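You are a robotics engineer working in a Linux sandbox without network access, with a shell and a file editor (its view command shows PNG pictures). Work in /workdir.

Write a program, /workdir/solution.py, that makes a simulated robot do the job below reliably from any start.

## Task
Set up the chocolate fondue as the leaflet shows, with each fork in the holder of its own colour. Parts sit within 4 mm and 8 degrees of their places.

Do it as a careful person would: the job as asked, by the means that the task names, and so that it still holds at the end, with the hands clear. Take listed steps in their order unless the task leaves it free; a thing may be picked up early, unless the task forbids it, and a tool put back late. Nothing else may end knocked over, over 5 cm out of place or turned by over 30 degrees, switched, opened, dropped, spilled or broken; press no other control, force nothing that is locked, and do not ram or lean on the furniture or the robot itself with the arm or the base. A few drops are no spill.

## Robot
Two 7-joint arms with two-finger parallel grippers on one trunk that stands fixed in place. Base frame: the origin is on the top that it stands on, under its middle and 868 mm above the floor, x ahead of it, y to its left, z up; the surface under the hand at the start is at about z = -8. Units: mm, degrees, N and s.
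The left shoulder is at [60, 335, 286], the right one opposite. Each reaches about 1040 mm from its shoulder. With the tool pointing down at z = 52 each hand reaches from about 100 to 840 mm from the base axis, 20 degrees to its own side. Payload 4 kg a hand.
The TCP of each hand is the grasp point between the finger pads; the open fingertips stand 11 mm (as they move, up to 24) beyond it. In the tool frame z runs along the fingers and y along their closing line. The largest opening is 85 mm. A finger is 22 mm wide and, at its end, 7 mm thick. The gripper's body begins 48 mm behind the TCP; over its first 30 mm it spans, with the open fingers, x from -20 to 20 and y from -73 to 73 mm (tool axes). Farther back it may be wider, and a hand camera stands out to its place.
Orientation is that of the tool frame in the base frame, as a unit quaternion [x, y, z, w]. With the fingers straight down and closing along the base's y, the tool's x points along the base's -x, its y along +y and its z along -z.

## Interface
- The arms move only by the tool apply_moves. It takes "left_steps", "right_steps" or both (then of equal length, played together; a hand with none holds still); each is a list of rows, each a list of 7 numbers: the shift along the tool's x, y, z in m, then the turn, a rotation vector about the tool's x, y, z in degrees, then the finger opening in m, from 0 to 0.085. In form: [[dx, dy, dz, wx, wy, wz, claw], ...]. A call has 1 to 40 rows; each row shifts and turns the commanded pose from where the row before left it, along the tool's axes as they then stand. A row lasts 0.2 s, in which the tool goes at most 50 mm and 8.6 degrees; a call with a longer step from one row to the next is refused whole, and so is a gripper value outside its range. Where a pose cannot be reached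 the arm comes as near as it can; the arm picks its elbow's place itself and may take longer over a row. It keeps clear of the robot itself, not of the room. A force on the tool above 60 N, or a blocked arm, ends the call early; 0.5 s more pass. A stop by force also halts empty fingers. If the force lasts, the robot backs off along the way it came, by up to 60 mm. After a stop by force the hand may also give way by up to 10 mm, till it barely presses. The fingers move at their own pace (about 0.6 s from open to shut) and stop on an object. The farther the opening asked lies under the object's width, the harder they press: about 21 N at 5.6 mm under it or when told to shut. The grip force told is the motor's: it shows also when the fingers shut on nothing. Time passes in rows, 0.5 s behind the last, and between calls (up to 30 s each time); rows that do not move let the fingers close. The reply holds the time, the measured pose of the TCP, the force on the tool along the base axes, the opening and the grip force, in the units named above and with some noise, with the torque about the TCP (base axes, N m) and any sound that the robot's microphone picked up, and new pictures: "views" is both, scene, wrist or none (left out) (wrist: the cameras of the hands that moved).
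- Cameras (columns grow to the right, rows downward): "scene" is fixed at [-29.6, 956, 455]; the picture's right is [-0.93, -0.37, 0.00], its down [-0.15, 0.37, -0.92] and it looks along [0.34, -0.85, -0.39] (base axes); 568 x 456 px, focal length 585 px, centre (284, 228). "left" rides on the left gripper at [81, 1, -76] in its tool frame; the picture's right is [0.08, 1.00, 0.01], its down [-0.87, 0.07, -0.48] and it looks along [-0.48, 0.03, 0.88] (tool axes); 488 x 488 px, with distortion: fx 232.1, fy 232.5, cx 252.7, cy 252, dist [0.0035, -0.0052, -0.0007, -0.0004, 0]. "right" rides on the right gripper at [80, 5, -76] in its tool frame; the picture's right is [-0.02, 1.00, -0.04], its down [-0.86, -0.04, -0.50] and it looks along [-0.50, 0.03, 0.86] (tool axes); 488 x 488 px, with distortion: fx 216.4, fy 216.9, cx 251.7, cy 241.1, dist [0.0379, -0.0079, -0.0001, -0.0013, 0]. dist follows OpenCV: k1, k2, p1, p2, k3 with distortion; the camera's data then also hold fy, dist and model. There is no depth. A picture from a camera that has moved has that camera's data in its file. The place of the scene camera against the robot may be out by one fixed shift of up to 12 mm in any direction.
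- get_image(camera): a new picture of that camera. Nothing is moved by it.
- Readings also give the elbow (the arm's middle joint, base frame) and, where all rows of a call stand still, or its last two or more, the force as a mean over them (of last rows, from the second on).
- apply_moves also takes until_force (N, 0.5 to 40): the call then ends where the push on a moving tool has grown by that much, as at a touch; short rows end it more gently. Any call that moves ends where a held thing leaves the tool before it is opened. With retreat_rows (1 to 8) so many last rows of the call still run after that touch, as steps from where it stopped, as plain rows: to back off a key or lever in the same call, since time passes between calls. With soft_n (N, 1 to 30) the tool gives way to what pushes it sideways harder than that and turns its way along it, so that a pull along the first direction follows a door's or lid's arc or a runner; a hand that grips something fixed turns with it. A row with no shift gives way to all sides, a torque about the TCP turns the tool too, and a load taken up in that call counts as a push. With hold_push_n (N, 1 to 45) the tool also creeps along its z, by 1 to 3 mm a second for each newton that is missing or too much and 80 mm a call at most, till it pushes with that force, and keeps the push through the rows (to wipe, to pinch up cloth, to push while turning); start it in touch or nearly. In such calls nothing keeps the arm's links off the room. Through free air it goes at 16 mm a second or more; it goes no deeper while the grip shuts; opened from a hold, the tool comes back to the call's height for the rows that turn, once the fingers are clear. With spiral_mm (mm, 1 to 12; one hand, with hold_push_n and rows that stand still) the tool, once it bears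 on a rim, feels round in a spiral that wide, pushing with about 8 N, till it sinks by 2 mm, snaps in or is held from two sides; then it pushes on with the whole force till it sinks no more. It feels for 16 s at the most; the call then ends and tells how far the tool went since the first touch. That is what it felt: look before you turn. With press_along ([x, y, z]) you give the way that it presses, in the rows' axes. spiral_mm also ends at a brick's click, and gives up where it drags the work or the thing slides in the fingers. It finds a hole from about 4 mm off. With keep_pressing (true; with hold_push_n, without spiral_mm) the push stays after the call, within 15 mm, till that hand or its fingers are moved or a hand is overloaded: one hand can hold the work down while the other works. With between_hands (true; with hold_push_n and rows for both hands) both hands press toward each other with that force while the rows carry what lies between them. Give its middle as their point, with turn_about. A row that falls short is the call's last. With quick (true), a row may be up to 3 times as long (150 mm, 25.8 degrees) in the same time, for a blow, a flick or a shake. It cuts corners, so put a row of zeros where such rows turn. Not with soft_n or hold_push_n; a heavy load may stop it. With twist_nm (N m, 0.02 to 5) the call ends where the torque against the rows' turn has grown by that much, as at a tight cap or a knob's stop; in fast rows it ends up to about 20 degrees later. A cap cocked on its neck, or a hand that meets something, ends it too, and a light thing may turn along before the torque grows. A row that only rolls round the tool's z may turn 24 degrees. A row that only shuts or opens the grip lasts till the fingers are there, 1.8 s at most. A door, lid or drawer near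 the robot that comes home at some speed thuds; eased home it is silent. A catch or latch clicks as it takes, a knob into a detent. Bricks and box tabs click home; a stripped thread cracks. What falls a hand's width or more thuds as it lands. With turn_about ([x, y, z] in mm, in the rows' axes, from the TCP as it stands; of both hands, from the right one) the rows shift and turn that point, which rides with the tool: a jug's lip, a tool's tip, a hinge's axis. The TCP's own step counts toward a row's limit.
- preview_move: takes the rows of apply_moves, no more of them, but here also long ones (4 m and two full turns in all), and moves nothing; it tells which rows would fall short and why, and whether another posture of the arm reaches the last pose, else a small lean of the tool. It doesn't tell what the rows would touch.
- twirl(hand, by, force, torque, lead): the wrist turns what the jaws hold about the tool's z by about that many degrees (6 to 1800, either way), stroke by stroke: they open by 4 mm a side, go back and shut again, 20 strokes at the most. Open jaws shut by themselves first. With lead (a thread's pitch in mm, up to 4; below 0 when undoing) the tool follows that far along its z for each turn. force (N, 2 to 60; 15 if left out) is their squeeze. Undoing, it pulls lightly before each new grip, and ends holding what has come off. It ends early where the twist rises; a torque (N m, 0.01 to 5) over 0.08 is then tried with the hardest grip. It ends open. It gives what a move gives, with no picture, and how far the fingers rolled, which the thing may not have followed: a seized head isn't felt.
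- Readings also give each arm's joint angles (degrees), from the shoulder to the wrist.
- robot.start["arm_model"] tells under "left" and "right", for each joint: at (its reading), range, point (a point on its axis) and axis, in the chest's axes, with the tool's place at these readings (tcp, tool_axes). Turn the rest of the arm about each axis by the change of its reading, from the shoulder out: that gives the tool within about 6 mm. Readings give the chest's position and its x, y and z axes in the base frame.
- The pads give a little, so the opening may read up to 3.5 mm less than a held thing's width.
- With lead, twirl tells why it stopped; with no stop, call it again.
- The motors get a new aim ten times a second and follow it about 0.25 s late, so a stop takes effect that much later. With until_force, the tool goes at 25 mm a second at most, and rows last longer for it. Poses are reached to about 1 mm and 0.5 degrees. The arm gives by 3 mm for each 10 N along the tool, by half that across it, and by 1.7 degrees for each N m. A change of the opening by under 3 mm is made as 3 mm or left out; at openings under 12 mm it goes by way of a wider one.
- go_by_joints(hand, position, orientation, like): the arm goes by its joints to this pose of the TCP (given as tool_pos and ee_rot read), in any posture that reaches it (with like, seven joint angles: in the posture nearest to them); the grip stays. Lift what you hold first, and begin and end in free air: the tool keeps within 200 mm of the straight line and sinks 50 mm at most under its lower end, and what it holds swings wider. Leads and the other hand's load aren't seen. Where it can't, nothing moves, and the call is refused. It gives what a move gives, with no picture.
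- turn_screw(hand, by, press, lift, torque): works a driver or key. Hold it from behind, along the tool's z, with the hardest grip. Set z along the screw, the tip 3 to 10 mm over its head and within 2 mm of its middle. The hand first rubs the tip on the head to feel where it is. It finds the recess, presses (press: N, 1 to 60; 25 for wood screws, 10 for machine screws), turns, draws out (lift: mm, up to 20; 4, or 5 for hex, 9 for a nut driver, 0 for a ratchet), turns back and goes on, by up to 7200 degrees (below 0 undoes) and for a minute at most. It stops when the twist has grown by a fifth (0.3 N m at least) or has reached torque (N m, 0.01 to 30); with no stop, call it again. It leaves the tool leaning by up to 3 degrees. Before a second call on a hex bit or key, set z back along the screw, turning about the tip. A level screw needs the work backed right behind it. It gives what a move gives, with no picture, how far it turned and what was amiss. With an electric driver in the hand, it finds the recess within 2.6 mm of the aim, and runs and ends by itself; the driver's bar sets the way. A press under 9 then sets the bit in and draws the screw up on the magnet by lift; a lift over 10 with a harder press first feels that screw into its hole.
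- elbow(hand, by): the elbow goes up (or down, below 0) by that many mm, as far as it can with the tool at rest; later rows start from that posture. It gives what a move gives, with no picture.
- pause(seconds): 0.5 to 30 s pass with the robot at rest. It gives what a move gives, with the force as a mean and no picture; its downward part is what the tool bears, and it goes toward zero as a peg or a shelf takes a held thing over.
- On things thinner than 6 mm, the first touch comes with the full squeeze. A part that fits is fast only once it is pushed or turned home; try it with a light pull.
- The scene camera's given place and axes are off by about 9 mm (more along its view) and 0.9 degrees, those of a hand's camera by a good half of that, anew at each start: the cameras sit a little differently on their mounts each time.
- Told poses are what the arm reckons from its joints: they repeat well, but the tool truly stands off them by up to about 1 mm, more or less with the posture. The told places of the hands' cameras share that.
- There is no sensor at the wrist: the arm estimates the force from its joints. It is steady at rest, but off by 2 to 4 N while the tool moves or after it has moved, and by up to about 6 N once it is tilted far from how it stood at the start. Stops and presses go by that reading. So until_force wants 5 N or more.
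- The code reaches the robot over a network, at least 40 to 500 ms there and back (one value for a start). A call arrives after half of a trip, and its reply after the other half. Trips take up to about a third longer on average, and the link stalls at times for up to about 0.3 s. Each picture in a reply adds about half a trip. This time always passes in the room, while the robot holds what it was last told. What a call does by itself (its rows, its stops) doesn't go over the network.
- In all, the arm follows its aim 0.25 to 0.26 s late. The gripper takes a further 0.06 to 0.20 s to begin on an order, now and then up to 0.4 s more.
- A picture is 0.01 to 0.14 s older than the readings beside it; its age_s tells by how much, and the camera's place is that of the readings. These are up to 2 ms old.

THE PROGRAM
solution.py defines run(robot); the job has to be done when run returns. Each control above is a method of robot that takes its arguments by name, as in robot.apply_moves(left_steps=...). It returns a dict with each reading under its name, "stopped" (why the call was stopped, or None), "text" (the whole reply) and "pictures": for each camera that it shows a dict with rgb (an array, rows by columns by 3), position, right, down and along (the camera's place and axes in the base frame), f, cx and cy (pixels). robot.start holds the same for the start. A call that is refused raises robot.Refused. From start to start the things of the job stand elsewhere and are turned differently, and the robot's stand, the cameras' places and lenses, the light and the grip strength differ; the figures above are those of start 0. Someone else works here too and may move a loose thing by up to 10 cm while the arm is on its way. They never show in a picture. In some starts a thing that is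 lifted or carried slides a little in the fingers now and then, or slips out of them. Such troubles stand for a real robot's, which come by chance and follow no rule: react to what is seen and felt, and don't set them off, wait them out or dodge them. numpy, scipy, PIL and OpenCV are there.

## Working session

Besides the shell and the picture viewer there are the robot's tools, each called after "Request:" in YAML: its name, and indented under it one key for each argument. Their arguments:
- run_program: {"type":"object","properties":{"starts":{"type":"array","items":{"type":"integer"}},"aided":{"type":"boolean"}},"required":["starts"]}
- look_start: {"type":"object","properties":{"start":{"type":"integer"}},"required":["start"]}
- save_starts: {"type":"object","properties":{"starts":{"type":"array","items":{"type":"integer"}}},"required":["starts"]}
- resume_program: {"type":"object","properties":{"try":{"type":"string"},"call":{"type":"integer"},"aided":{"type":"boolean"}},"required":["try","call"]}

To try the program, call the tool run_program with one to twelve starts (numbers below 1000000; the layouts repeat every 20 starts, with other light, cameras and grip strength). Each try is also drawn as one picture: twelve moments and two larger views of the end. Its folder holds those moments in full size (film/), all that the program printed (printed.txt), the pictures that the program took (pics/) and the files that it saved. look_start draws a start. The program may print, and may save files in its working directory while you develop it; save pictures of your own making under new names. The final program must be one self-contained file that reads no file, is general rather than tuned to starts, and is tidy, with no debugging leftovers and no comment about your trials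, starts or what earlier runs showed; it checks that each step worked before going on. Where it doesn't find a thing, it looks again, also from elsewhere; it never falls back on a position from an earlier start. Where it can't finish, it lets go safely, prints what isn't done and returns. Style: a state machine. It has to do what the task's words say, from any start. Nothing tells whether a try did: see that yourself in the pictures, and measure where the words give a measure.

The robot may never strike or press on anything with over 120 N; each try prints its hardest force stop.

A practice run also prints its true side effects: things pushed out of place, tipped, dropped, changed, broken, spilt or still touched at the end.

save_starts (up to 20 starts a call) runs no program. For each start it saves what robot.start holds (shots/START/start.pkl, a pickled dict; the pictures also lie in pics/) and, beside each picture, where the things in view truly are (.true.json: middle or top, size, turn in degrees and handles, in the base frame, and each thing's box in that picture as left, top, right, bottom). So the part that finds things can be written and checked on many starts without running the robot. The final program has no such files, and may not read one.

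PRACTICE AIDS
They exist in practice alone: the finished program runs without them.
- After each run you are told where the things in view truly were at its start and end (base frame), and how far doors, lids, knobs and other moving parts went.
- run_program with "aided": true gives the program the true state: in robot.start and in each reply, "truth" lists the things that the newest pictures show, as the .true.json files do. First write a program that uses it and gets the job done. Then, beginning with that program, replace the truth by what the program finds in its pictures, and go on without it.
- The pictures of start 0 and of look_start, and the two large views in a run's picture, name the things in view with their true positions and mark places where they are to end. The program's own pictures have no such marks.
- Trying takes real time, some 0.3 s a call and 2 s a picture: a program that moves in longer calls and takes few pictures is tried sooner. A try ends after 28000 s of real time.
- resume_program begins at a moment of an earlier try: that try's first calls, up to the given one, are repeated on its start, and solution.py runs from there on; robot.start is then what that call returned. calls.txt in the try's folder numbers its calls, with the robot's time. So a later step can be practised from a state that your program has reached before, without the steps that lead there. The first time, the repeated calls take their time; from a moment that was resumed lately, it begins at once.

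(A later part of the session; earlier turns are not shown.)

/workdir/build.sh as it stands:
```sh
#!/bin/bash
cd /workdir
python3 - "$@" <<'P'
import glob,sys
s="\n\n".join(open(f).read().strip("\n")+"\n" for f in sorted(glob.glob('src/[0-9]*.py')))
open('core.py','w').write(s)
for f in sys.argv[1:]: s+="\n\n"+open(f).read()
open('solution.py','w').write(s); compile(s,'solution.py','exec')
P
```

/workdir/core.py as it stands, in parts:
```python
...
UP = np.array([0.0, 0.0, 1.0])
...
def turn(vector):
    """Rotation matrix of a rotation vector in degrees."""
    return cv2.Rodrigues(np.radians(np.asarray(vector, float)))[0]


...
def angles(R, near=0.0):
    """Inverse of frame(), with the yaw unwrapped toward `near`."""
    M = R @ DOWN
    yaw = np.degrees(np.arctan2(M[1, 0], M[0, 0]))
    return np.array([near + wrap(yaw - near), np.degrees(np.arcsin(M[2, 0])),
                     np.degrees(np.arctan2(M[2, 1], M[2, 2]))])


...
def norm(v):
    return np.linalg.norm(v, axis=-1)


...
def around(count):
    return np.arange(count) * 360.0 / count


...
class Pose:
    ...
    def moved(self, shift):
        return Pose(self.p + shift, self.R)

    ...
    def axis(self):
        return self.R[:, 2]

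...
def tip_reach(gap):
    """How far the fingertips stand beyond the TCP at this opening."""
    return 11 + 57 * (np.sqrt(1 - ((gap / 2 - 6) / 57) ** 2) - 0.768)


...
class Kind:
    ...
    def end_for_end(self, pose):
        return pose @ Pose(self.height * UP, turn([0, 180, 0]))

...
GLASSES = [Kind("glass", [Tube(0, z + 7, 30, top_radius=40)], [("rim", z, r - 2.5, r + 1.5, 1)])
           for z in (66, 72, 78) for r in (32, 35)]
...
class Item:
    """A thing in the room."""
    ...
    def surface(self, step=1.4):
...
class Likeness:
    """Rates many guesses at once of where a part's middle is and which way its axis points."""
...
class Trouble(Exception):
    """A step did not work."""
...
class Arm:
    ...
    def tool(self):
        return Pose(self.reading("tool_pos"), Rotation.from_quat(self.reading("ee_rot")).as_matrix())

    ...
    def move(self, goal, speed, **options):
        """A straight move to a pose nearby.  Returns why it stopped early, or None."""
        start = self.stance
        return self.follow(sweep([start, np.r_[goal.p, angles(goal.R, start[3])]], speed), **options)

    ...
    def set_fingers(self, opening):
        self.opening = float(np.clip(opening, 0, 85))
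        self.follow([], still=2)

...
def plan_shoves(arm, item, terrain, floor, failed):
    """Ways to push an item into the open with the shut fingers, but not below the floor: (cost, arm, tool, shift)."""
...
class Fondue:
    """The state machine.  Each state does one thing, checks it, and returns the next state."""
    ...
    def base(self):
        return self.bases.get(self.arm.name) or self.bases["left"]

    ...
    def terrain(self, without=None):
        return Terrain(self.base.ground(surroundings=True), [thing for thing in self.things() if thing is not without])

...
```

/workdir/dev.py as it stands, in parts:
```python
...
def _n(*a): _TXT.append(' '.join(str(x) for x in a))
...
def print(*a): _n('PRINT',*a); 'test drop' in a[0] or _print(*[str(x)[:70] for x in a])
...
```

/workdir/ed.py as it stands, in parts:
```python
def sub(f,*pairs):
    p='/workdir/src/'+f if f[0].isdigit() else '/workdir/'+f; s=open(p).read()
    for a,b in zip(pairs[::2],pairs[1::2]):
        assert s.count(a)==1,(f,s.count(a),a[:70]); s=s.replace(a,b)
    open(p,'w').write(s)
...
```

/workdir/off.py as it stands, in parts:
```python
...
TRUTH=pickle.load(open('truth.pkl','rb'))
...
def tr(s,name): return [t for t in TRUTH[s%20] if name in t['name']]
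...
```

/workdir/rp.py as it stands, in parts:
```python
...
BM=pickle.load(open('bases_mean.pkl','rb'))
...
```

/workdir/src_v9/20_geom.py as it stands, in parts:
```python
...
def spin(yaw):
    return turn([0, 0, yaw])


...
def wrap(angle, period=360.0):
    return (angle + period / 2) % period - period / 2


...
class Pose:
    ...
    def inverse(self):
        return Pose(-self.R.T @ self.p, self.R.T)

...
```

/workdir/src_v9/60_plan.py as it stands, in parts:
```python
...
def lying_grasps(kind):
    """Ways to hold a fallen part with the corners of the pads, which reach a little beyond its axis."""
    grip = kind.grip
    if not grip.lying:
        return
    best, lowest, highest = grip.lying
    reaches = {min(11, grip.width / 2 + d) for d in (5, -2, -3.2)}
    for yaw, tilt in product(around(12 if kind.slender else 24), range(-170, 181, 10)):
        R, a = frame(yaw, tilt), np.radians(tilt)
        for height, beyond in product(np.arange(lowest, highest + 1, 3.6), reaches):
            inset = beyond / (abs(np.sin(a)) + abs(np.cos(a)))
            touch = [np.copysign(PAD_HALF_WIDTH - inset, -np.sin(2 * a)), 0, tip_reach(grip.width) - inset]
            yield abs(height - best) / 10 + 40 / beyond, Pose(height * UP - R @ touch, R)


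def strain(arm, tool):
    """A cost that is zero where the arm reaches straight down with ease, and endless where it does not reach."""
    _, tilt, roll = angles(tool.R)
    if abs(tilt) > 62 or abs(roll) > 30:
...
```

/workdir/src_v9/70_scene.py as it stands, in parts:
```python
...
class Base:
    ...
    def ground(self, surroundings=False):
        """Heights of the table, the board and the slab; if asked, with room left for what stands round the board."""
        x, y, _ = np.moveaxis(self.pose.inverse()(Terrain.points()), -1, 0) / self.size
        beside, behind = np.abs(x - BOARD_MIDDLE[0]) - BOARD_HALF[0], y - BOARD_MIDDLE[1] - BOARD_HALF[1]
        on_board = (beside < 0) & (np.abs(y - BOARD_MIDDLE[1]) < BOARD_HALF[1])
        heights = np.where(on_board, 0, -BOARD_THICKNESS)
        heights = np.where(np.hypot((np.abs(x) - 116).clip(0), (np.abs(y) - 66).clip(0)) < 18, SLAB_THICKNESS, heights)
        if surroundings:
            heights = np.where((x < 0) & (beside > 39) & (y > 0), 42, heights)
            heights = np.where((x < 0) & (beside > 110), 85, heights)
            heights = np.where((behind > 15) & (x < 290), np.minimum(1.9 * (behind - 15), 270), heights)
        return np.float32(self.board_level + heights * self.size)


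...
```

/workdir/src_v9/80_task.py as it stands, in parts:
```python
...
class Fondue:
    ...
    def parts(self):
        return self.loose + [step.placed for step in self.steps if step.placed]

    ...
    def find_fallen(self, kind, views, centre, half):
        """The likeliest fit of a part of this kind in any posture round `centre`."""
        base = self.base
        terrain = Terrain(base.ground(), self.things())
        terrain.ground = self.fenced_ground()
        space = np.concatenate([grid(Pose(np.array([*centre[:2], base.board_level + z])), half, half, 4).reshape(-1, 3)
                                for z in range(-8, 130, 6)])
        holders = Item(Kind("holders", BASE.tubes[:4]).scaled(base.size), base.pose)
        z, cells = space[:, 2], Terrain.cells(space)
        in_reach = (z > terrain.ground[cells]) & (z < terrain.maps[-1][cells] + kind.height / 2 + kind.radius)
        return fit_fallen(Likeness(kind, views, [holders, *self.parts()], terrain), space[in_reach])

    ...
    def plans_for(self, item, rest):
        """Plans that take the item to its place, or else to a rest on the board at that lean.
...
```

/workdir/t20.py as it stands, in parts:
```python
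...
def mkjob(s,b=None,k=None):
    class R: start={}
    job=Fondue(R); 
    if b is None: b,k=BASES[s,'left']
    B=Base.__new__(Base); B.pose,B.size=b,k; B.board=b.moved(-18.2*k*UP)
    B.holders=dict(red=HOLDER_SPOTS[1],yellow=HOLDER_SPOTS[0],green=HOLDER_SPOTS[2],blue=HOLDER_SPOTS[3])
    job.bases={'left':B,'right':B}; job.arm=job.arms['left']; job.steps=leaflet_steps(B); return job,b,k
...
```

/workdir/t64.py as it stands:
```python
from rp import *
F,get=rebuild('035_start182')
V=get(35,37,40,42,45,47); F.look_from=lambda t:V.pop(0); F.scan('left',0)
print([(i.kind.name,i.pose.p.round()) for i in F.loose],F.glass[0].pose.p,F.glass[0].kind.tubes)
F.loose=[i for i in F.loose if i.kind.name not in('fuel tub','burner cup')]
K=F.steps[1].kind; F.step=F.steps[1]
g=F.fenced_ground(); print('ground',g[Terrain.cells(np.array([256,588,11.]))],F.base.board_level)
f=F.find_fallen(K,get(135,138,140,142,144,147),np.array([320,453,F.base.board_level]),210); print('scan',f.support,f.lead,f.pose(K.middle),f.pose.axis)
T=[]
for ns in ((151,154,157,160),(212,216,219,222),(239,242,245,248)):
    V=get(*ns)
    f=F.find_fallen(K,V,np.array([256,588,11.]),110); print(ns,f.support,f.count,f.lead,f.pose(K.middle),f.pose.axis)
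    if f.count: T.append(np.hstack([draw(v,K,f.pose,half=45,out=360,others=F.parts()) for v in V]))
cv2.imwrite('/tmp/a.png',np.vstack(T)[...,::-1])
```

View /tmp/a.png

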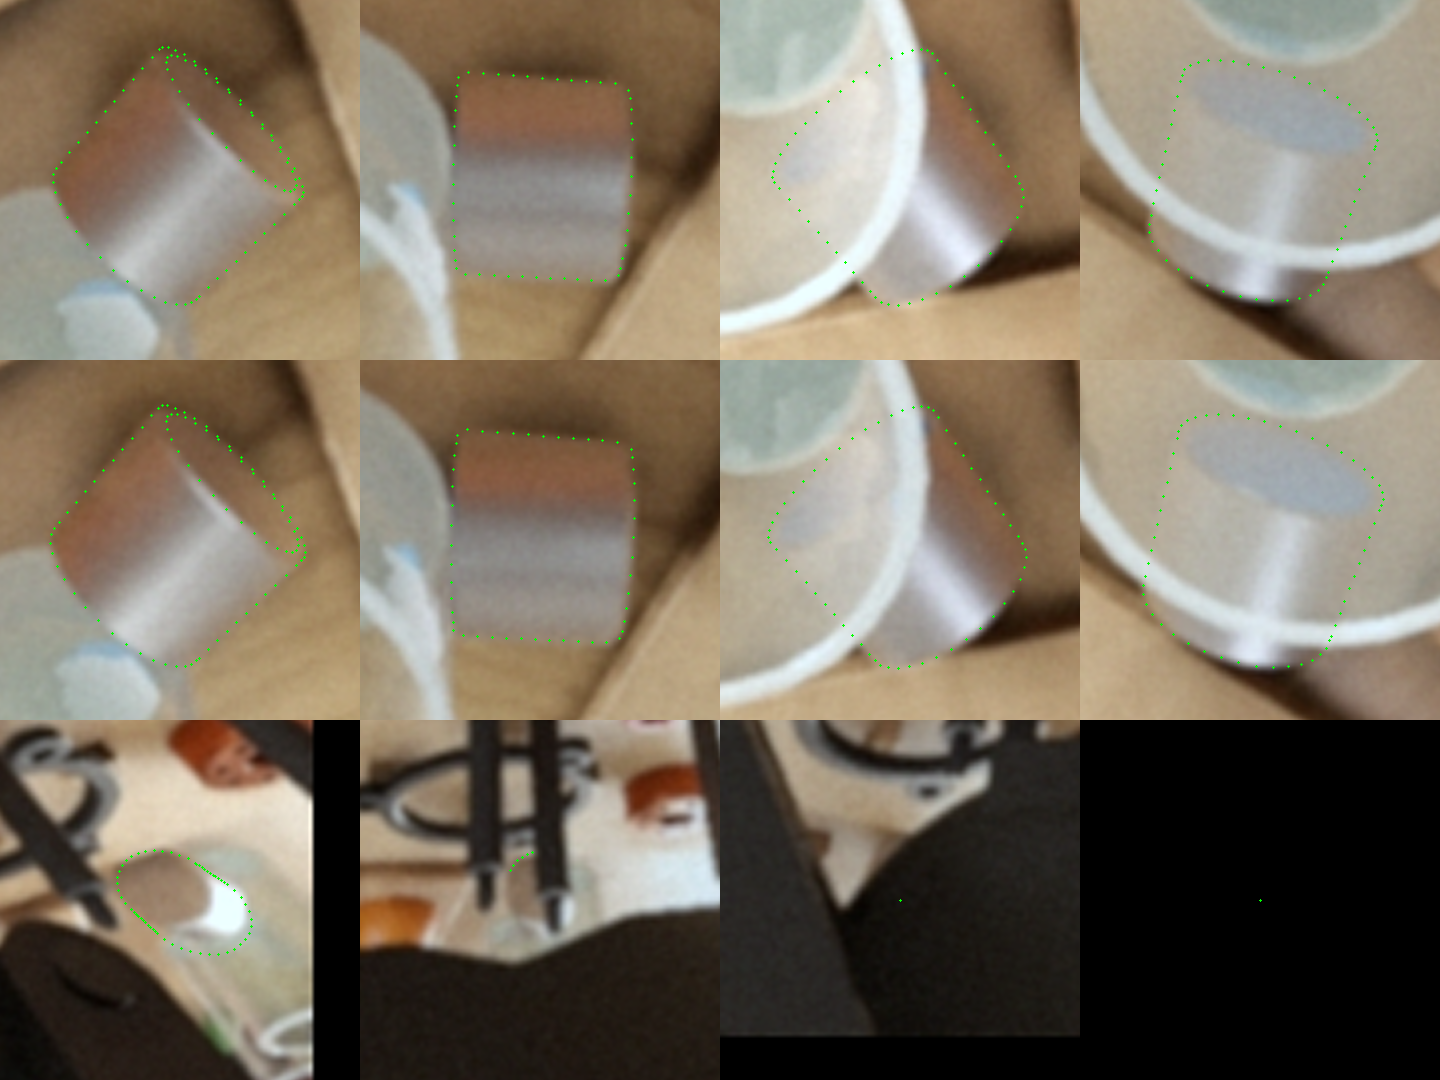

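```bash
cd /workdir && python3 - <<'E'
from ed import *
sub('80_task.py','Likeness(kind, views, [holders, *self.parts()], terrain)','Likeness(kind, views, [holders, *self.glass, *self.parts()], terrain)')
E
./build.sh dev.py; cat >> t64.py <<'E'
V=get(151,154,157,160); f=F.find_fallen(K,V,np.array([256,588,11.]),110)
for pose in (f.pose,K.end_for_end(f.pose)):
    it=Item(K,pose,1); F.loose.append(it)
    for rest in (0,90):
        P=sorted(F.plans_for(it,rest),key=lambda p:p.cost)
        print(pose.axis.round(2),rest,[(p.arm.name,round(p.cost),np.round(angles((it.pose@p.held).R)),round(p.opening)) for p in P[:2]])
    F.loose.remove(it)
E
python3 t64.py; cat /tmp/rm035.txt | tail -4; cat src/30_view.py
```

```text
[('burner cup', array([216., 314.,   2.])), ('fuel tub', array([254., 547.,   2.])), ('flame ring', array([224., 437.,   3.])), ('leg', array([339., 323.,   3.])), ('leg', array([267., 305.,   3.])), ('leg', array([375., 296.,   3.])), ('pot ring', array([338., 421.,  14.]))] [230.79700792 629.22094715   1.82488211] [Tube(z0=0, z1=79, radius=30, hole=0.0, x=0.0, y=0.0, top_radius=40, marked=(), drawn=True, skirt=False)]
ground -10.138135 1.8248821111301012
scan 0.7453416149068323 0.0598872667678394 [255.45375708 587.7293945   11.59542228] [ 4.45007937e-01 -8.95526574e-01  3.02952132e-04]
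(151, 154, 157, 160) 0.7537688442211056 199 0.07298213009760779 [255.55385145 588.10623811  10.42876057] [ 0.44073108 -0.89763728 -0.00185234]
(212, 216, 219, 222) 0.7268041237113402 194 0.023181837988493048 [255.29489717 588.07810748  10.29709275] [ 4.38575450e-01 -8.98694038e-01  7.74535013e-04]
(239, 242, 245, 248) 0.6111111111111112 126 0.1970082710522585 [262.95484824 538.02199967  23.59336735] [ 0.02628224 -0.32945781 -0.94380442]
[ 0.44 -0.9  -0.  ] 0 []
[ 0.44 -0.9  -0.  ] 90 []
[-0.44  0.9   0.  ] 0 []
[-0.44  0.9   0.  ] 90 []
183 left pot foot 1.6 mid 1.6 lean 0.3 yaw 0.6 | red foot 0.8 mid 2.4 lean 1.7 | yel foot 0.3 mid 3.0 lean 2.5 | gre foot 1.6 mid 2.7 lean 1.1 | blu foot 0.8 mid 3.1 lean 3.0
184 right pot foot 0.8 mid 0.9 lean 0.4 yaw -1.1 | red foot 0.6 mid 2.8 lean 1.8 | yel foot 0.4 mid 2.3 lean 1.4 | gre foot 0.6 mid 2.7 lean 1.7 | blu foot 1.2 mid 3.3 lean 2.0
185 left pot foot 2.1 mid 2.0 lean 0.3 yaw -1.3 | red foot 0.8 mid 2.8 lean 1.9 | yel foot 0.8 mid 2.8 lean 2.2 | gre foot 1.0 mid 2.5 lean 2.5 | blu foot 0.4 mid 2.6 lean 2.3
186 left pot foot 2.8 mid 1.4 lean 2.6 yaw -3.0 | red foot 1.0 mid 2.9 lean 2.2 | yel foot 0.3 mid 2.1 lean 1.6 | gre foot 1.0 mid 3.0 lean 3.1 | blu foot 0.8 mid 3.2 lean 2.0
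# ---------------------------------------------------------------- pictures

class View:
    """A picture of a hand camera, with its lens and its place."""

    def __init__(self, picture, tool, gap):
        self.rgb = np.asarray(picture["rgb"], np.float32)
        self.tool, self.gap = tool, gap
        axes = np.array([picture["right"], picture["down"], picture["along"]]).T
        self.told = Pose(np.array(picture["position"], float), Rotation.from_matrix(axes).as_matrix())
        self.focal = np.array([picture["f"], picture.get("fy", picture["f"])])
        self.centre = np.array([picture["cx"], picture["cy"]]) - 0.5
        self.dist = np.array(picture.get("dist", np.zeros(5)), float)
        self.size = np.array(self.rgb.shape[1::-1])
        self.adjust(np.zeros(6), np.ones(3))

    def mount(self, correction):
        self.pose = self.told @ Pose(correction[:3], turn(correction[3:]))

    def adjust(self, correction, white):
        """Applies the camera's calibration: its true mounting and its white balance."""
        self.mount(correction)
        self.colour = self.rgb * np.float32(white)
        self.grey = self.colour.mean(2)
        self.clear = 1 - self.cover([self.tool(body) for body in finger_bodies(self.gap) + PALM], 4)

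    def cover(self, bodies, margin):
        """Mask of the pixels behind some convex bodies, each given by its points."""
        mask = np.zeros(self.rgb.shape[:2], np.uint8)
        for points in bodies:
            local = (points - self.pose.p) @ self.pose.R
            points = points[local[:, 2] > 0.35 * norm(local[:, :2])]
            if len(points) > 2:
                cv2.fillConvexPoly(mask, cv2.convexHull(np.round(self.project(points)).astype(np.int32)), 1)
        return cv2.dilate(mask, np.ones((2 * margin + 1,) * 2, np.uint8)).astype(np.float32)

    def clear_of(self, points):
        """Mask of the pixels that show neither the hand nor a dense cloud of points."""
        mask = np.pad(self.clear, 1)
        columns, rows = np.clip(np.round(self.project(points)) + 1, 0, self.size + 1).astype(int).T
        mask[rows, columns] = 0
        return cv2.erode(mask[1:-1, 1:-1], np.ones((4, 4), np.uint8))

    def distort(self, x, y):
        k1, k2, p1, p2, k3 = self.dist
        r2 = np.minimum(x * x + y * y, 3.0)
        gain = 1 + r2 * (k1 + r2 * (k2 + r2 * k3))
        return np.stack([x * gain + 2 * p1 * x * y + p2 * (r2 + 2 * x * x),
                         y * gain + p1 * (r2 + 2 * y * y) + 2 * p2 * x * y], -1)

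    def project(self, points):
        local = (points - self.pose.p) @ self.pose.R
        depth = np.maximum(local[..., 2], 0.1 * norm(local) + 1e-6)
        return self.distort(local[..., 0] / depth, local[..., 1] / depth) * self.focal + self.centre

    def rays(self, pixels):
        """Lines of sight through pixels, in camera axes."""
        seen = (pixels - self.centre) / self.focal
        ideal = seen.copy()
        for _ in range(6):
            ideal += seen - self.distort(ideal[..., 0], ideal[..., 1])
        return np.concatenate([ideal, np.ones(ideal.shape[:-1] + (1,))], -1)

    def on_level(self, rays, z):
        d = rays @ self.pose.R.T
        return self.pose.p + d * ((z - self.pose.p[2]) / d[..., 2])[..., None]

    def sample(self, image, points):
        return lookup(image, self.project(points))


def lookup(image, pixels):
    """Values of an image at an array of pixel positions; zero outside it."""
    flat = np.float32(pixels).reshape(-1, 2)
    padded = np.zeros((len(flat) // 1024 + 1, 1024, 2), np.float32)
    padded.reshape(-1, 2)[:len(flat)] = flat
    values = cv2.remap(image, padded, None, cv2.INTER_LINEAR)
    return values.reshape((-1,) + image.shape[2:])[:len(flat)].reshape(pixels.shape[:-1] + image.shape[2:])


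def blur(image, sigma):
    return cv2.GaussianBlur(image, (0, 0), sigma)


def ramp(value, low, high):
    return np.clip((value - low) / (high - low), 0, 1)
```

View /workdir/ends_035.png

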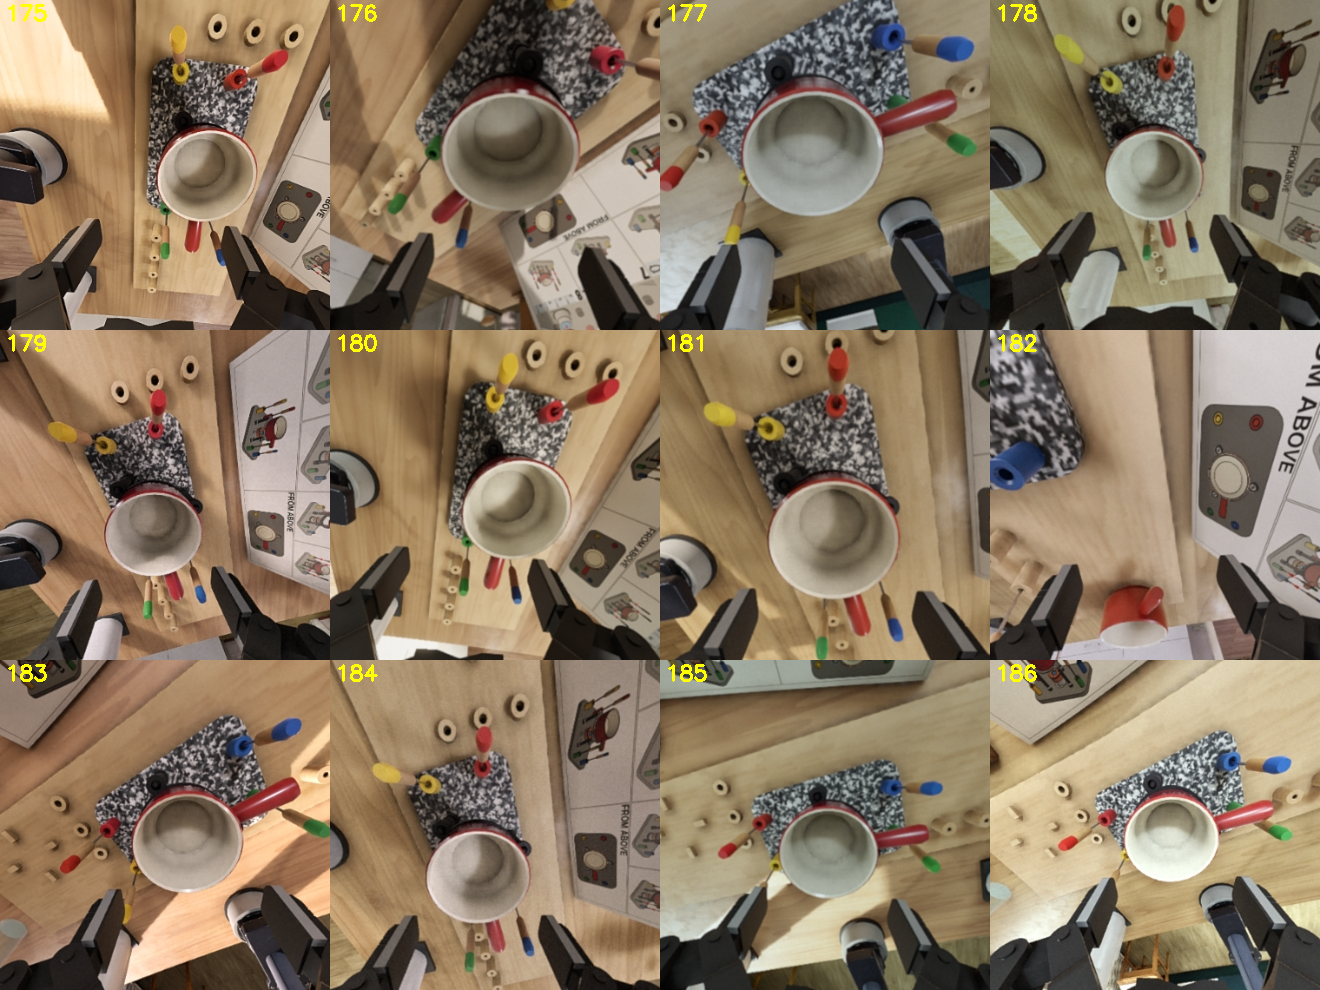

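```bash
cd /workdir
cat > t65.py <<'E'
from rp import *
for s in range(20):
    x,y,z,yaw,k=BM[s]; b=Pose(np.array([x,y,z-18.2*k]),spin(yaw)); o=[]
    for nm in('breakfast board','orange half','juice glass'):
        T=[t for t in TRUTH[s] if t['name']==nm and 'centre' in t]
        if not T: o.append('--'); continue
        t=max(T,key=lambda t:b.inverse()(np.array(t['centre'],float))[0]); c=b.inverse()(np.array(t['centre'],float)); h=np.array(t['size'])/2
        o.append(f"{nm[:3]} beside {-(c[0]+h[0])-435*k:4.0f} y {c[1]-h[1]:4.0f}..{c[1]+h[1]:4.0f} top {c[2]+h[2]:3.0f} r {h[0]:.0f} yaw {wrap(t['yaw']-yaw,180):3.0f}")
    t=tr(s,'fuel')[0]; c=b.inverse()(np.array(t['centre'],float))
    print(f'{s:2d}',' | '.join(o),'| tub',round(-c[0]-435*k),round(c[1]))
E
python3 t65.py; sed -n 60,146p src/20_geom.py
```

```text
 0 bre beside   30 y   38.. 133 top   1 r 122 yaw  -0 | ora beside   51 y   53.. 118 top  36 r 32 yaw  -0 | jui beside   38 y  -65..   5 top  71 r 35 yaw  -0 | tub -22 10
 1 bre beside   35 y   38.. 131 top   2 r 124 yaw  -0 | ora beside   56 y   50.. 118 top  35 r 34 yaw  -0 | jui beside   59 y  -81.. -14 top  70 r 34 yaw  -6 | tub 13 -28
 2 bre beside   34 y   36.. 134 top   2 r 120 yaw  -0 | ora beside   54 y   52.. 118 top  37 r 33 yaw  -0 | jui beside   41 y  -66..   5 top  70 r 36 yaw  -0 | tub -8 -11
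 3 -- | ora beside   69 y   52.. 118 top  38 r 33 yaw  -0 | jui beside   30 y  -88.. -15 top  75 r 36 yaw -29 | tub -138 -28
 4 -- | ora beside   47 y   51.. 118 top  37 r 34 yaw   0 | jui beside   37 y  -65..   4 top  71 r 34 yaw   0 | tub -187 -46
 5 bre beside   44 y   35.. 133 top   3 r 129 yaw  -0 | ora beside   67 y   50.. 117 top  37 r 34 yaw  -0 | jui beside   62 y  -64..   2 top  73 r 33 yaw  -0 | tub -27 -17
 6 bre beside   47 y   37.. 132 top   2 r 124 yaw  -0 | ora beside   69 y   52.. 117 top  37 r 32 yaw  -0 | jui beside   57 y  -66..   6 top  71 r 36 yaw  -0 | tub -167 -26
 7 bre beside   31 y   38.. 133 top   3 r 128 yaw   0 | ora beside   55 y   52.. 118 top  39 r 33 yaw   0 | jui beside   37 y  -84.. -17 top  80 r 34 yaw  26 | tub -164 -65
 8 bre beside   46 y   37.. 130 top   3 r 125 yaw   0 | ora beside   68 y   51.. 117 top  37 r 33 yaw   0 | jui beside   30 y  -67..   5 top  77 r 36 yaw  -3 | tub -147 -83
 9 bre beside   19 y   38.. 132 top   2 r 127 yaw   0 | ora beside   40 y   51.. 119 top  37 r 34 yaw   0 | jui beside   48 y -106.. -36 top  80 r 35 yaw  16 | tub -126 -28
10 -- | ora beside   47 y   52.. 118 top  37 r 33 yaw  -0 | jui beside   40 y  -65..   4 top  67 r 34 yaw  -0 | tub -173 -27
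11 bre beside   54 y   38.. 132 top   2 r 121 yaw   0 | ora beside   72 y   50.. 120 top  37 r 35 yaw   0 | jui beside   65 y  -63..   2 top  72 r 32 yaw   0 | tub 12 -74
12 -- | ora beside   76 y   49.. 117 top  37 r 34 yaw   0 | jui beside   44 y  -72..   0 top  71 r 36 yaw -28 | tub -149 -36
13 bre beside   36 y   37.. 133 top   3 r 129 yaw  -0 | ora beside   59 y   51.. 117 top  37 r 33 yaw  -0 | jui beside   52 y  -65..   4 top  73 r 34 yaw  -0 | tub 14 -58
14 bre beside   56 y   36.. 130 top   3 r 122 yaw  -0 | ora beside   76 y   51.. 117 top  36 r 33 yaw  -0 | jui beside   67 y  -64..   1 top  69 r 32 yaw  -0 | tub -77 -60
15 -- | ora beside   70 y   50.. 117 top  38 r 34 yaw  -0 | jui beside   61 y  -82.. -14 top  77 r 34 yaw  12 | tub -149 -60
16 bre beside   35 y   38.. 131 top   3 r 124 yaw   0 | ora beside   55 y   50.. 120 top  37 r 35 yaw   0 | jui beside   47 y  -64..   4 top  74 r 34 yaw   0 | tub -16 -53
17 bre beside   38 y   37.. 132 top   2 r 123 yaw   0 | ora beside   58 y   50.. 118 top  37 r 34 yaw   0 | jui beside   51 y  -63..   2 top  76 r 32 yaw   0 | tub -173 -59
18 bre beside   37 y   37.. 132 top   2 r 127 yaw  -0 | ora beside   58 y   50.. 119 top  36 r 34 yaw  -0 | jui beside   42 y -114.. -51 top  72 r 32 yaw  46 | tub -126 -60
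19 -- | ora beside   45 y   52.. 120 top  38 r 34 yaw  -1 | jui beside   40 y  -61..   3 top  80 r 32 yaw  -1 | tub -255 -70
def around(count):
    return np.arange(count) * 360.0 / count


@dataclass
class Pose:
    p: np.ndarray
    R: np.ndarray = field(default_factory=lambda: np.eye(3))

    def __call__(self, points):
        return np.asarray(points, float) @ self.R.T + self.p

    def __matmul__(self, other):
        return Pose(self(other.p), self.R @ other.R)

    def inverse(self):
        return Pose(-self.R.T @ self.p, self.R.T)

    def moved(self, shift):
        return Pose(self.p + shift, self.R)

    def nudged(self, x):
        """Shifted by x[:3] and turned about its origin by x[3:], in outer axes."""
        return Pose(self.p + x[:3], turn(x[3:]) @ self.R)

    @property
    def axis(self):
        return self.R[:, 2]

    @property
    def lean(self):
        return np.degrees(np.arccos(np.clip(self.R[2, 2], -1, 1)))

    @property
    def yaw(self):
        return np.degrees(np.arctan2(self.R[1, 0] - self.R[0, 1], self.R[0, 0] + self.R[1, 1]))


def grid(pose, half_x, half_y, step):
    """Points on the xy plane of a pose, laid out as a picture."""
    x, y = np.meshgrid(np.arange(-half_x, half_x + 1e-6, step), np.arange(-half_y, half_y + 1e-6, step))
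    return pose(np.stack([x, y, 0 * x], -1))


# ---------------------------------------------------------------- the hand

CAMERA_IN_TOOL = np.array([80.0, 0.0, -76.0])
PAD_HALF_WIDTH = 11.0


def tip_reach(gap):
    """How far the fingertips stand beyond the TCP at this opening."""
    return 11 + 57 * (np.sqrt(1 - ((gap / 2 - 6) / 57) ** 2) - 0.768)


def prism(half_width, corners, step=6.0):
    """Points on a plate with these corners in the yz plane, reaching `half_width` to either side in x."""
    corners = np.array(corners, float)
    rim = np.concatenate([np.linspace(a, b, int(norm(b - a) / step) + 1, endpoint=False)
                          for a, b in zip(corners, np.roll(corners, -1, 0))])
    return np.array([[x, y, z] for x in np.linspace(-half_width, half_width, int(2 * half_width / step) + 2)
                     for y, z in rim])


def box(low, high, step=9.0):
    """Points on the surface of a box."""
    axes = [np.linspace(a, b, int((b - a) / step) + 2) for a, b in zip(low, high)]
    points = np.stack(np.meshgrid(*axes), -1).reshape(-1, 3)
    return points[((points == low) | (points == high)).any(1)]


def finger_bodies(gap):
    """The two pads, then the links behind them, each as points in tool axes."""
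    g, t = gap / 2, tip_reach(gap)
    crank = np.radians(33) - np.arcsin((g - 6) / 57)
    y, z = 31 + 32 * np.cos(crank), -83 + 32 * np.sin(crank)
    one_side = [prism(PAD_HALF_WIDTH, [(g, t), (g + 7.5, t), (g + 14, t - 32), (g, t - 38)]),
                prism(13.5, [(g + 2, t - 38), (g + 14, t - 32), (g + 31, t - 46), (g + 31, t - 57), (g + 2, t - 52)]),
                prism(13.5, [(g + 31, t - 48), (y + 7, z + 2), (y, z - 7), (g + 20, t - 55)]),
                prism(19.5, [(g + 2, t - 42), (g + 12, t - 42), (20, -78), (8, -72)])]
    return [body * (1, side, 1) for body in one_side for side in (1, -1)]


PALM = [box((-20, -38, -78), (20, 38, -52)),
        np.concatenate([polar(r, around(28), z) for z in range(-140, -77, 10) for r in (38, 29)])]
BEHIND_PALM = [box((-60, -20, -120), (-38, 20, -85)), box((66, -16, -125), (100, 20, -70)),
               box((-46, -46, -330), (46, 46, -138), 20), box((46, -46, -170), (82, 46, -138), 15)]
```

```bash
cd /workdir && python3 - <<'E'
from ed import *
sub('70_scene.py','(beside > 39) & (y > 0), 42','(beside > 39) & (y > 34), 42')
E
./build.sh dev.py; cat > t66.py <<'E'
"""tub lying beyond the board's left end: is there a plan?"""
from rp import *
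from t20 import mkjob
import time
NM={'flame ring':'flame ring','leg':'iron leg','pot ring':'pot ring'}
def scene(s):
    x,y,z,yaw,k=BM[s]; b=Pose(np.array([x,y,z]),spin(yaw)); F,_,_=mkjob(0,b,k); F.step=F.steps[1]
    for st in (F.steps[2],F.steps[3],F.steps[6]):
        for t in TRUTH[s]:
            if t['name']==NM[st.kind.name]: F.loose.append(Item(st.kind,Pose(np.array(t['centre'],float)-spin(t['yaw'])@st.kind.middle,spin(t['yaw']))))
    t=max([t for t in TRUTH[s] if t['name']=='juice glass'],key=lambda t:b.inverse()(np.array(t['centre'],float))[0])
    F.glass=[Item(GLASSES[2],Pose(np.array([*t['centre'][:2],F.base.board_level])))]
    return F,b,k
if __name__=='__main__':
  for s in map(int,sys.argv[1:]):
    F,b,k=scene(s); K=F.step.kind; rng=np.random.default_rng(s); o=[]; t0=time.time()
    y0=b.inverse()(np.array(tr(s,'fuel')[0]['centre'],float))[1]
    while len(o)<6:
        hd=rng.uniform(0,360); c=b(np.array([-435*k-rng.uniform(18,60),y0+rng.uniform(-45,45),-30.2*k+20.5*k]))
        if s==2 and not o: hd=116.; c=np.array([255.5,588,10.5])
        R=spin(hd)@turn([0,90,0]); it=Item(K,Pose(c-R[:,2]*K.height/2,R),1); P=it.surface(4); Q=b.inverse()(P)
        if norm((P-F.glass[0].pose.p)[:,:2]).min()<28 or ((Q[:,0]>-435*k)&(P[:,2]<F.base.board_level)).any() or ((Q[:,0]<-435*k-35)&(Q[:,1]>38)).any(): continue
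        F.loose.append(it); r=None
        for rest in (0,90):
            p=min(F.plans_for(it,rest),key=lambda p:p.cost,default=None)
            if p: r=f'{rest}:{p.arm.name[0]}{p.cost:.0f}'; break
        if not r:
            w=[w for a in F.arms.values() for w in plan_shoves(a,it,F.terrain(without=it),F.base.board_level,[]) if w[0]<np.inf]
            r=f'shove{min(w,key=first)[3][:2].round()}' if w else 'NONE'
        F.loose.remove(it); o.append(f"h{hd:.0f} g{(F.glass[0].pose.p-c)[:2].round()} {r}")
    print(s,' | '.join(o),round(time.time()-t0),flush=True)
E
python3 t66.py 2 1 0 5 > /tmp/o0.txt 2>&1 & python3 t66.py 11 13 16 > /tmp/o1.txt 2>&1; wait; cat /tmp/o0.txt /tmp/o1.txt
```

```text
2 h116 g[-26.  42.] 90:l80 | h33 g[-42.  31.] NONE | h299 g[-39.  35.] NONE | h62 g[-32.  49.] shove[12. 22.] | h298 g[17. 55.] NONE | h67 g[-37.  37.] NONE 8
1 h342 g[-17.  60.] shove[-24.   8.] | h298 g[-28.  55.] 0:r50 | h163 g[-16.  67.] shove[44. 24.] | h73 g[-47.  59.] 90:r38 | h101 g[-67.  48.] NONE | h100 g[-67.  62.] 90:l28 11
0 h214 g[-33.  39.] NONE | h121 g[-39.  47.] NONE | h104 g[-47.  28.] NONE | h345 g[-47.  37.] NONE | h208 g[-45.  44.] NONE | h261 g[-34.  50.] NONE 9
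5 h290 g[-11.  44.] 0:r79 | h360 g[15. 48.] shove[-90.   0.] | h304 g[-7. 61.] 0:r78 | h322 g[33. 37.] NONE | h157 g[ 8. 68.] shove[ 23. -10.] | h290 g[24. 61.] 0:r44 9
11 h46 g[40. 55.] 90:r18 | h10 g[12. 73.] shove[-25.  -4.] | h25 g[11. 74.] shove[24. -8.] | h224 g[49. 60.] 0:r62 | h239 g[83. 60.] 90:r31 | h284 g[47. 47.] 0:r64 18
13 h94 g[-15.  65.] 90:l26 | h355 g[-3. 57.] NONE | h147 g[60. 49.] shove[-5. 24.] | h293 g[49. 49.] 0:r70 | h265 g[69. 29.] 0:r53 | h216 g[61. 30.] 90:l51 10
16 h204 g[59. 45.] 90:l70 | h125 g[66. 37.] NONE | h315 g[64. 27.] shove[ 0. 25.] | h289 g[ 5. 55.] 0:r50 | h355 g[53. 35.] NONE | h142 g[-18.  52.] NONE 9
```

```bash
cd /workdir && python3 - <<'E'
from ed import *
sub('60_plan.py','''which reach a little beyond its axis."""''','''which reach a little beyond its axis.

    One that is about as high as wide can also be taken by its ends.
    """''','''Pose(height * UP - R @ touch, R)
''','''Pose(height * UP - R @ touch, R)
    if 0.7 < kind.height / grip.width < 1:
        for yaw, aside in product(around(36), (0, -5, 5, -10, 10)):
            R = spin(yaw) @ turn([90, 0, 0])
            yield 12 + abs(aside), Pose(kind.middle - R @ [aside, 0, tip_reach(kind.height) - 5], R)
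''')
E
./build.sh dev.py; python3 t66.py 2 1 0 5 > /tmp/o0.txt 2>&1 & python3 t66.py 11 13 16 > /tmp/o1.txt 2>&1; wait; cat /tmp/o0.txt /tmp/o1.txt; cat exp4.py
```

```text
2 h116 g[-26.  42.] 90:l80 | h33 g[-42.  31.] NONE | h299 g[-39.  35.] NONE | h62 g[-32.  49.] shove[12. 22.] | h298 g[17. 55.] NONE | h67 g[-37.  37.] NONE 9
1 h342 g[-17.  60.] shove[-24.   8.] | h298 g[-28.  55.] 0:r50 | h163 g[-16.  67.] shove[44. 24.] | h73 g[-47.  59.] 90:r38 | h101 g[-67.  48.] NONE | h100 g[-67.  62.] 90:l28 12
0 h214 g[-33.  39.] NONE | h121 g[-39.  47.] NONE | h104 g[-47.  28.] NONE | h345 g[-47.  37.] NONE | h208 g[-45.  44.] NONE | h261 g[-34.  50.] NONE 9
5 h290 g[-11.  44.] 0:r79 | h360 g[15. 48.] 90:r37 | h304 g[-7. 61.] 0:r78 | h322 g[33. 37.] 90:r34 | h157 g[ 8. 68.] shove[ 23. -10.] | h290 g[24. 61.] 0:r44 9
11 h46 g[40. 55.] 90:r18 | h10 g[12. 73.] 90:r29 | h25 g[11. 74.] 90:r33 | h224 g[49. 60.] 0:r62 | h239 g[83. 60.] 90:r31 | h284 g[47. 47.] 0:r64 18
13 h94 g[-15.  65.] 90:l26 | h355 g[-3. 57.] 90:r31 | h147 g[60. 49.] shove[-5. 24.] | h293 g[49. 49.] 0:r70 | h265 g[69. 29.] 0:r53 | h216 g[61. 30.] 90:l51 9
16 h204 g[59. 45.] 90:l70 | h125 g[66. 37.] NONE | h315 g[64. 27.] shove[ 0. 25.] | h289 g[ 5. 55.] 0:r50 | h355 g[53. 35.] NONE | h142 g[-18.  52.] NONE 10
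# drop some parts once on their way, then let the program recover
_carry0=Fondue.carry
def _carry(self):
    if self.step.name not in _ST['drops']: return _carry0(self)
    _ST['drops'].remove(self.step.name); arm=self.arm; rng=_ST['rng']
    goal = self.plan.place.moved((self.step.entry + 32) * UP) @ self.in_hand.inverse()
    poses=sweep([arm.stance]+self.way(self.terrain(), arm.stance, arm.stance_at(goal), Item(self.step.kind, self.in_hand)))[:40]
    k0=next(i for i,p in enumerate(poses) if norm((p.p-arm.tool.p)[:2])>2); k=max(k0-2,0)+int(rng.integers(0,4)); rows=arm.rows(poses[:k+3])
    for r in list(rows.values())[0][k:]: r[6]=min(arm.gap+14,85)/1000
    self.link.call('apply_moves',**rows,views='none'); _n('DROP',self.step.name,k,len(poses)); arm.set_fingers(0)
    raise Trouble('test drop')
Fondue.carry=_carry
_run=run
def run(robot):
    rng=_ST['rng']=np.random.default_rng(int(np.sum(robot.start['pictures']['scene']['rgb'][:50])))
    _ST['drops']=[f'leg {k}' for k in rng.permutation([1,2,3])[:2]]+[str(c)+' fork' for c in rng.permutation(COLOURS)[:2]]; _ST['most']=17; _run(robot)
```

```bash
cd /workdir && sed 's/F.glass=\[Item(GLASSES\[2\]/F.glass=[Item(Kind("glass",[Tube(0,73,28,top_radius=36.5)])/' t66.py > t67.py; python3 t67.py 2 1 0 > /tmp/o0.txt 2>&1 & python3 t67.py 5 13 16 > /tmp/o1.txt 2>&1; wait; cat /tmp/o0.txt /tmp/o1.txt; sed -n 100,112p runs/035_start182/calls.txt
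```

```text
2 h116 g[-26.  42.] 90:l80 | h33 g[-42.  31.] NONE | h299 g[-39.  35.] NONE | h62 g[-32.  49.] shove[12. 22.] | h298 g[17. 55.] 0:l51 | h67 g[-37.  37.] NONE 9
1 h342 g[-17.  60.] shove[-24.   8.] | h298 g[-28.  55.] 0:r50 | h163 g[-16.  67.] 90:l46 | h73 g[-47.  59.] 90:r38 | h101 g[-67.  48.] 90:l65 | h100 g[-67.  62.] 90:l28 11
0 h214 g[-33.  39.] NONE | h121 g[-39.  47.] NONE | h104 g[-47.  28.] NONE | h345 g[-47.  37.] NONE | h208 g[-45.  44.] NONE | h261 g[-34.  50.] 0:r69 8
5 h290 g[-11.  44.] 0:r79 | h360 g[15. 48.] 90:r32 | h304 g[-7. 61.] 0:r67 | h322 g[33. 37.] 90:r31 | h157 g[ 8. 68.] 90:l50 | h290 g[24. 61.] 0:r42 11
13 h94 g[-15.  65.] 90:l26 | h355 g[-3. 57.] 90:r31 | h147 g[60. 49.] shove[-5. 24.] | h293 g[49. 49.] 0:r43 | h265 g[69. 29.] 0:r53 | h216 g[61. 30.] 90:l48 11
16 h204 g[59. 45.] 90:l55 | h125 g[66. 37.] NONE | h315 g[64. 27.] shove[ 0. 25.] | h289 g[ 5. 55.] 0:r46 | h355 g[53. 35.] 90:r41 | h142 g[-18.  52.] NONE 10
100 272.8 s apply_moves
101 273.8 s apply_moves
102 276.1 s apply_moves
103 277.2 s apply_moves
104 279.0 s apply_moves
105 282.5 s apply_moves
106 289.6 s apply_moves
107 290.7 s apply_moves
108 293.5 s apply_moves
109 294.6 s apply_moves
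110 297.5 s apply_moves
111 298.6 s apply_moves
112 301.4 s apply_moves
```

```bash
cd /workdir && cat > exp10.py <<'E'
# stop once the tub is in; optionally let it slip during the lift
_lift0=Fondue.lift
def _lift(self):
    if self.step.name not in _ST['drops']: return _lift0(self)
    _ST['drops'].remove(self.step.name); arm=self.arm; rng=_ST['rng']
    arm.move(arm.tool.moved(rng.uniform(15,50)*UP+[rng.uniform(-4,4),rng.uniform(0,12),0]),8)
    arm.set_fingers(arm.gap+14); _n('DROP',self.step.name)
    raise Trouble('test drop')
Fondue.lift=_lift
_choose0=Fondue.choose
def _choose(self): return self.finish if self.steps[1].placed else _choose0(self)
Fondue.choose=_choose
_run=run
def run(robot):
    _ST['rng']=np.random.default_rng(int(np.sum(robot.start['left_tool_pos'])*10)%1000+int(np.sum(next(iter(robot.start['pictures'].values()))['rgb'][:50])) if robot.start['pictures'] else 0)
    _ST['drops']=['fuel tub']*(robot.start['t']<1); _ST['most']=12; _run(robot)
E
./build.sh dev.py exp10.py
```

```text
(no output)
```

Request:
resume_program:
  try: "035_start182"
  call: 105
  aided: true

```text
start 182: the program ran to its end; ended at 1120 s after 297 calls; force stops 0; side effects: none; picture: runs/036_start182/film.png
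truly, at the start (base frame, mm): burner cup middle [217.0, 314.0, 15.0], turned -118.0 degrees; fuel paste tub middle [254.0, 547.0, 19.0], turned 75.0 degrees; flame ring middle [225.0, 437.0, 12.0], turned -139.0 degrees; iron leg middle [268.0, 307.0, 51.0], turned 104.0 degrees; iron leg middle [339.0, 324.0, 51.0], turned -35.0 degrees; iron leg middle [375.0, 297.0, 51.0], turned 120.0 degrees; pot ring middle [347.0, 422.0, 18.0], turned -86.0 degrees; chocolate pot middle [397.0, -228.0, 36.0], turned 64.0 degrees; green dipping fork middle [256.0, -76.0, 78.0], turned -86.0 degrees; red dipping fork middle [260.0, -135.0, 78.0], turned -86.0 degrees; blue dipping fork middle [264.0, -193.0, 78.0], turned -86.0 degrees; yellow dipping fork middle [269.0, -252.0, 78.0], turned -86.0 degrees; nutcracker lever middle [649.0, 450.0, 216.0], turned to -0.0 degrees (shut 0.0, open 62.0); citrus press lever middle [631.0, 699.0, 315.0], turned to -0.0 degrees (shut 0.0, open 65.0); leaflet middle [579.0, 85.0, 123.0], turned -88.0 degrees; orange half middle [343.0, 649.0, 21.0], turned 94.0 degrees
truly, at the end (base frame, mm): burner cup middle [297.0, 124.0, 33.0], turned -131.0 degrees; fuel paste tub middle [297.0, 125.0, 41.0], turned -161.0 degrees; flame ring middle [225.0, 437.0, 12.0], turned -139.0 degrees; iron leg middle [268.0, 307.0, 51.0], turned 104.0 degrees; iron leg middle [339.0, 324.0, 51.0], turned -35.0 degrees; iron leg middle [375.0, 297.0, 51.0], turned 120.0 degrees; pot ring middle [347.0, 422.0, 18.0], turned -86.0 degrees; chocolate pot middle [397.0, -228.0, 36.0], turned 64.0 degrees; green dipping fork middle [256.0, -76.0, 78.0], turned -86.0 degrees; red dipping fork middle [260.0, -135.0, 78.0], turned -86.0 degrees; blue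 dipping fork middle [264.0, -193.0, 78.0], turned -86.0 degrees; yellow dipping fork middle [269.0, -252.0, 78.0], turned -86.0 degrees; juice glass middle [222.0, 730.0, 31.0], turned 94.0 degrees; juice glass middle [229.0, 630.0, 31.0], turned 94.0 degrees
truly, parts that move: nutcracker lever turns from 0 (shut) to 62 (open) degrees: -0 at the start, -0 to -0 on the way, -0 at the end; citrus press lever turns from 0 (shut) to 65 (open) degrees: -0 at the start, -0 to -0 on the way, -0 at the end; oat flaker crank turns from 0 (shut) to 360 (open) degrees: 0 at the start, 0 to 0 on the way, 0 at the end
The fuel tub may have moved.
The fuel tub may have moved.
Not done: flame ring, leg 1, leg 2, leg 3, pot ring, pot, red fork, ye
```

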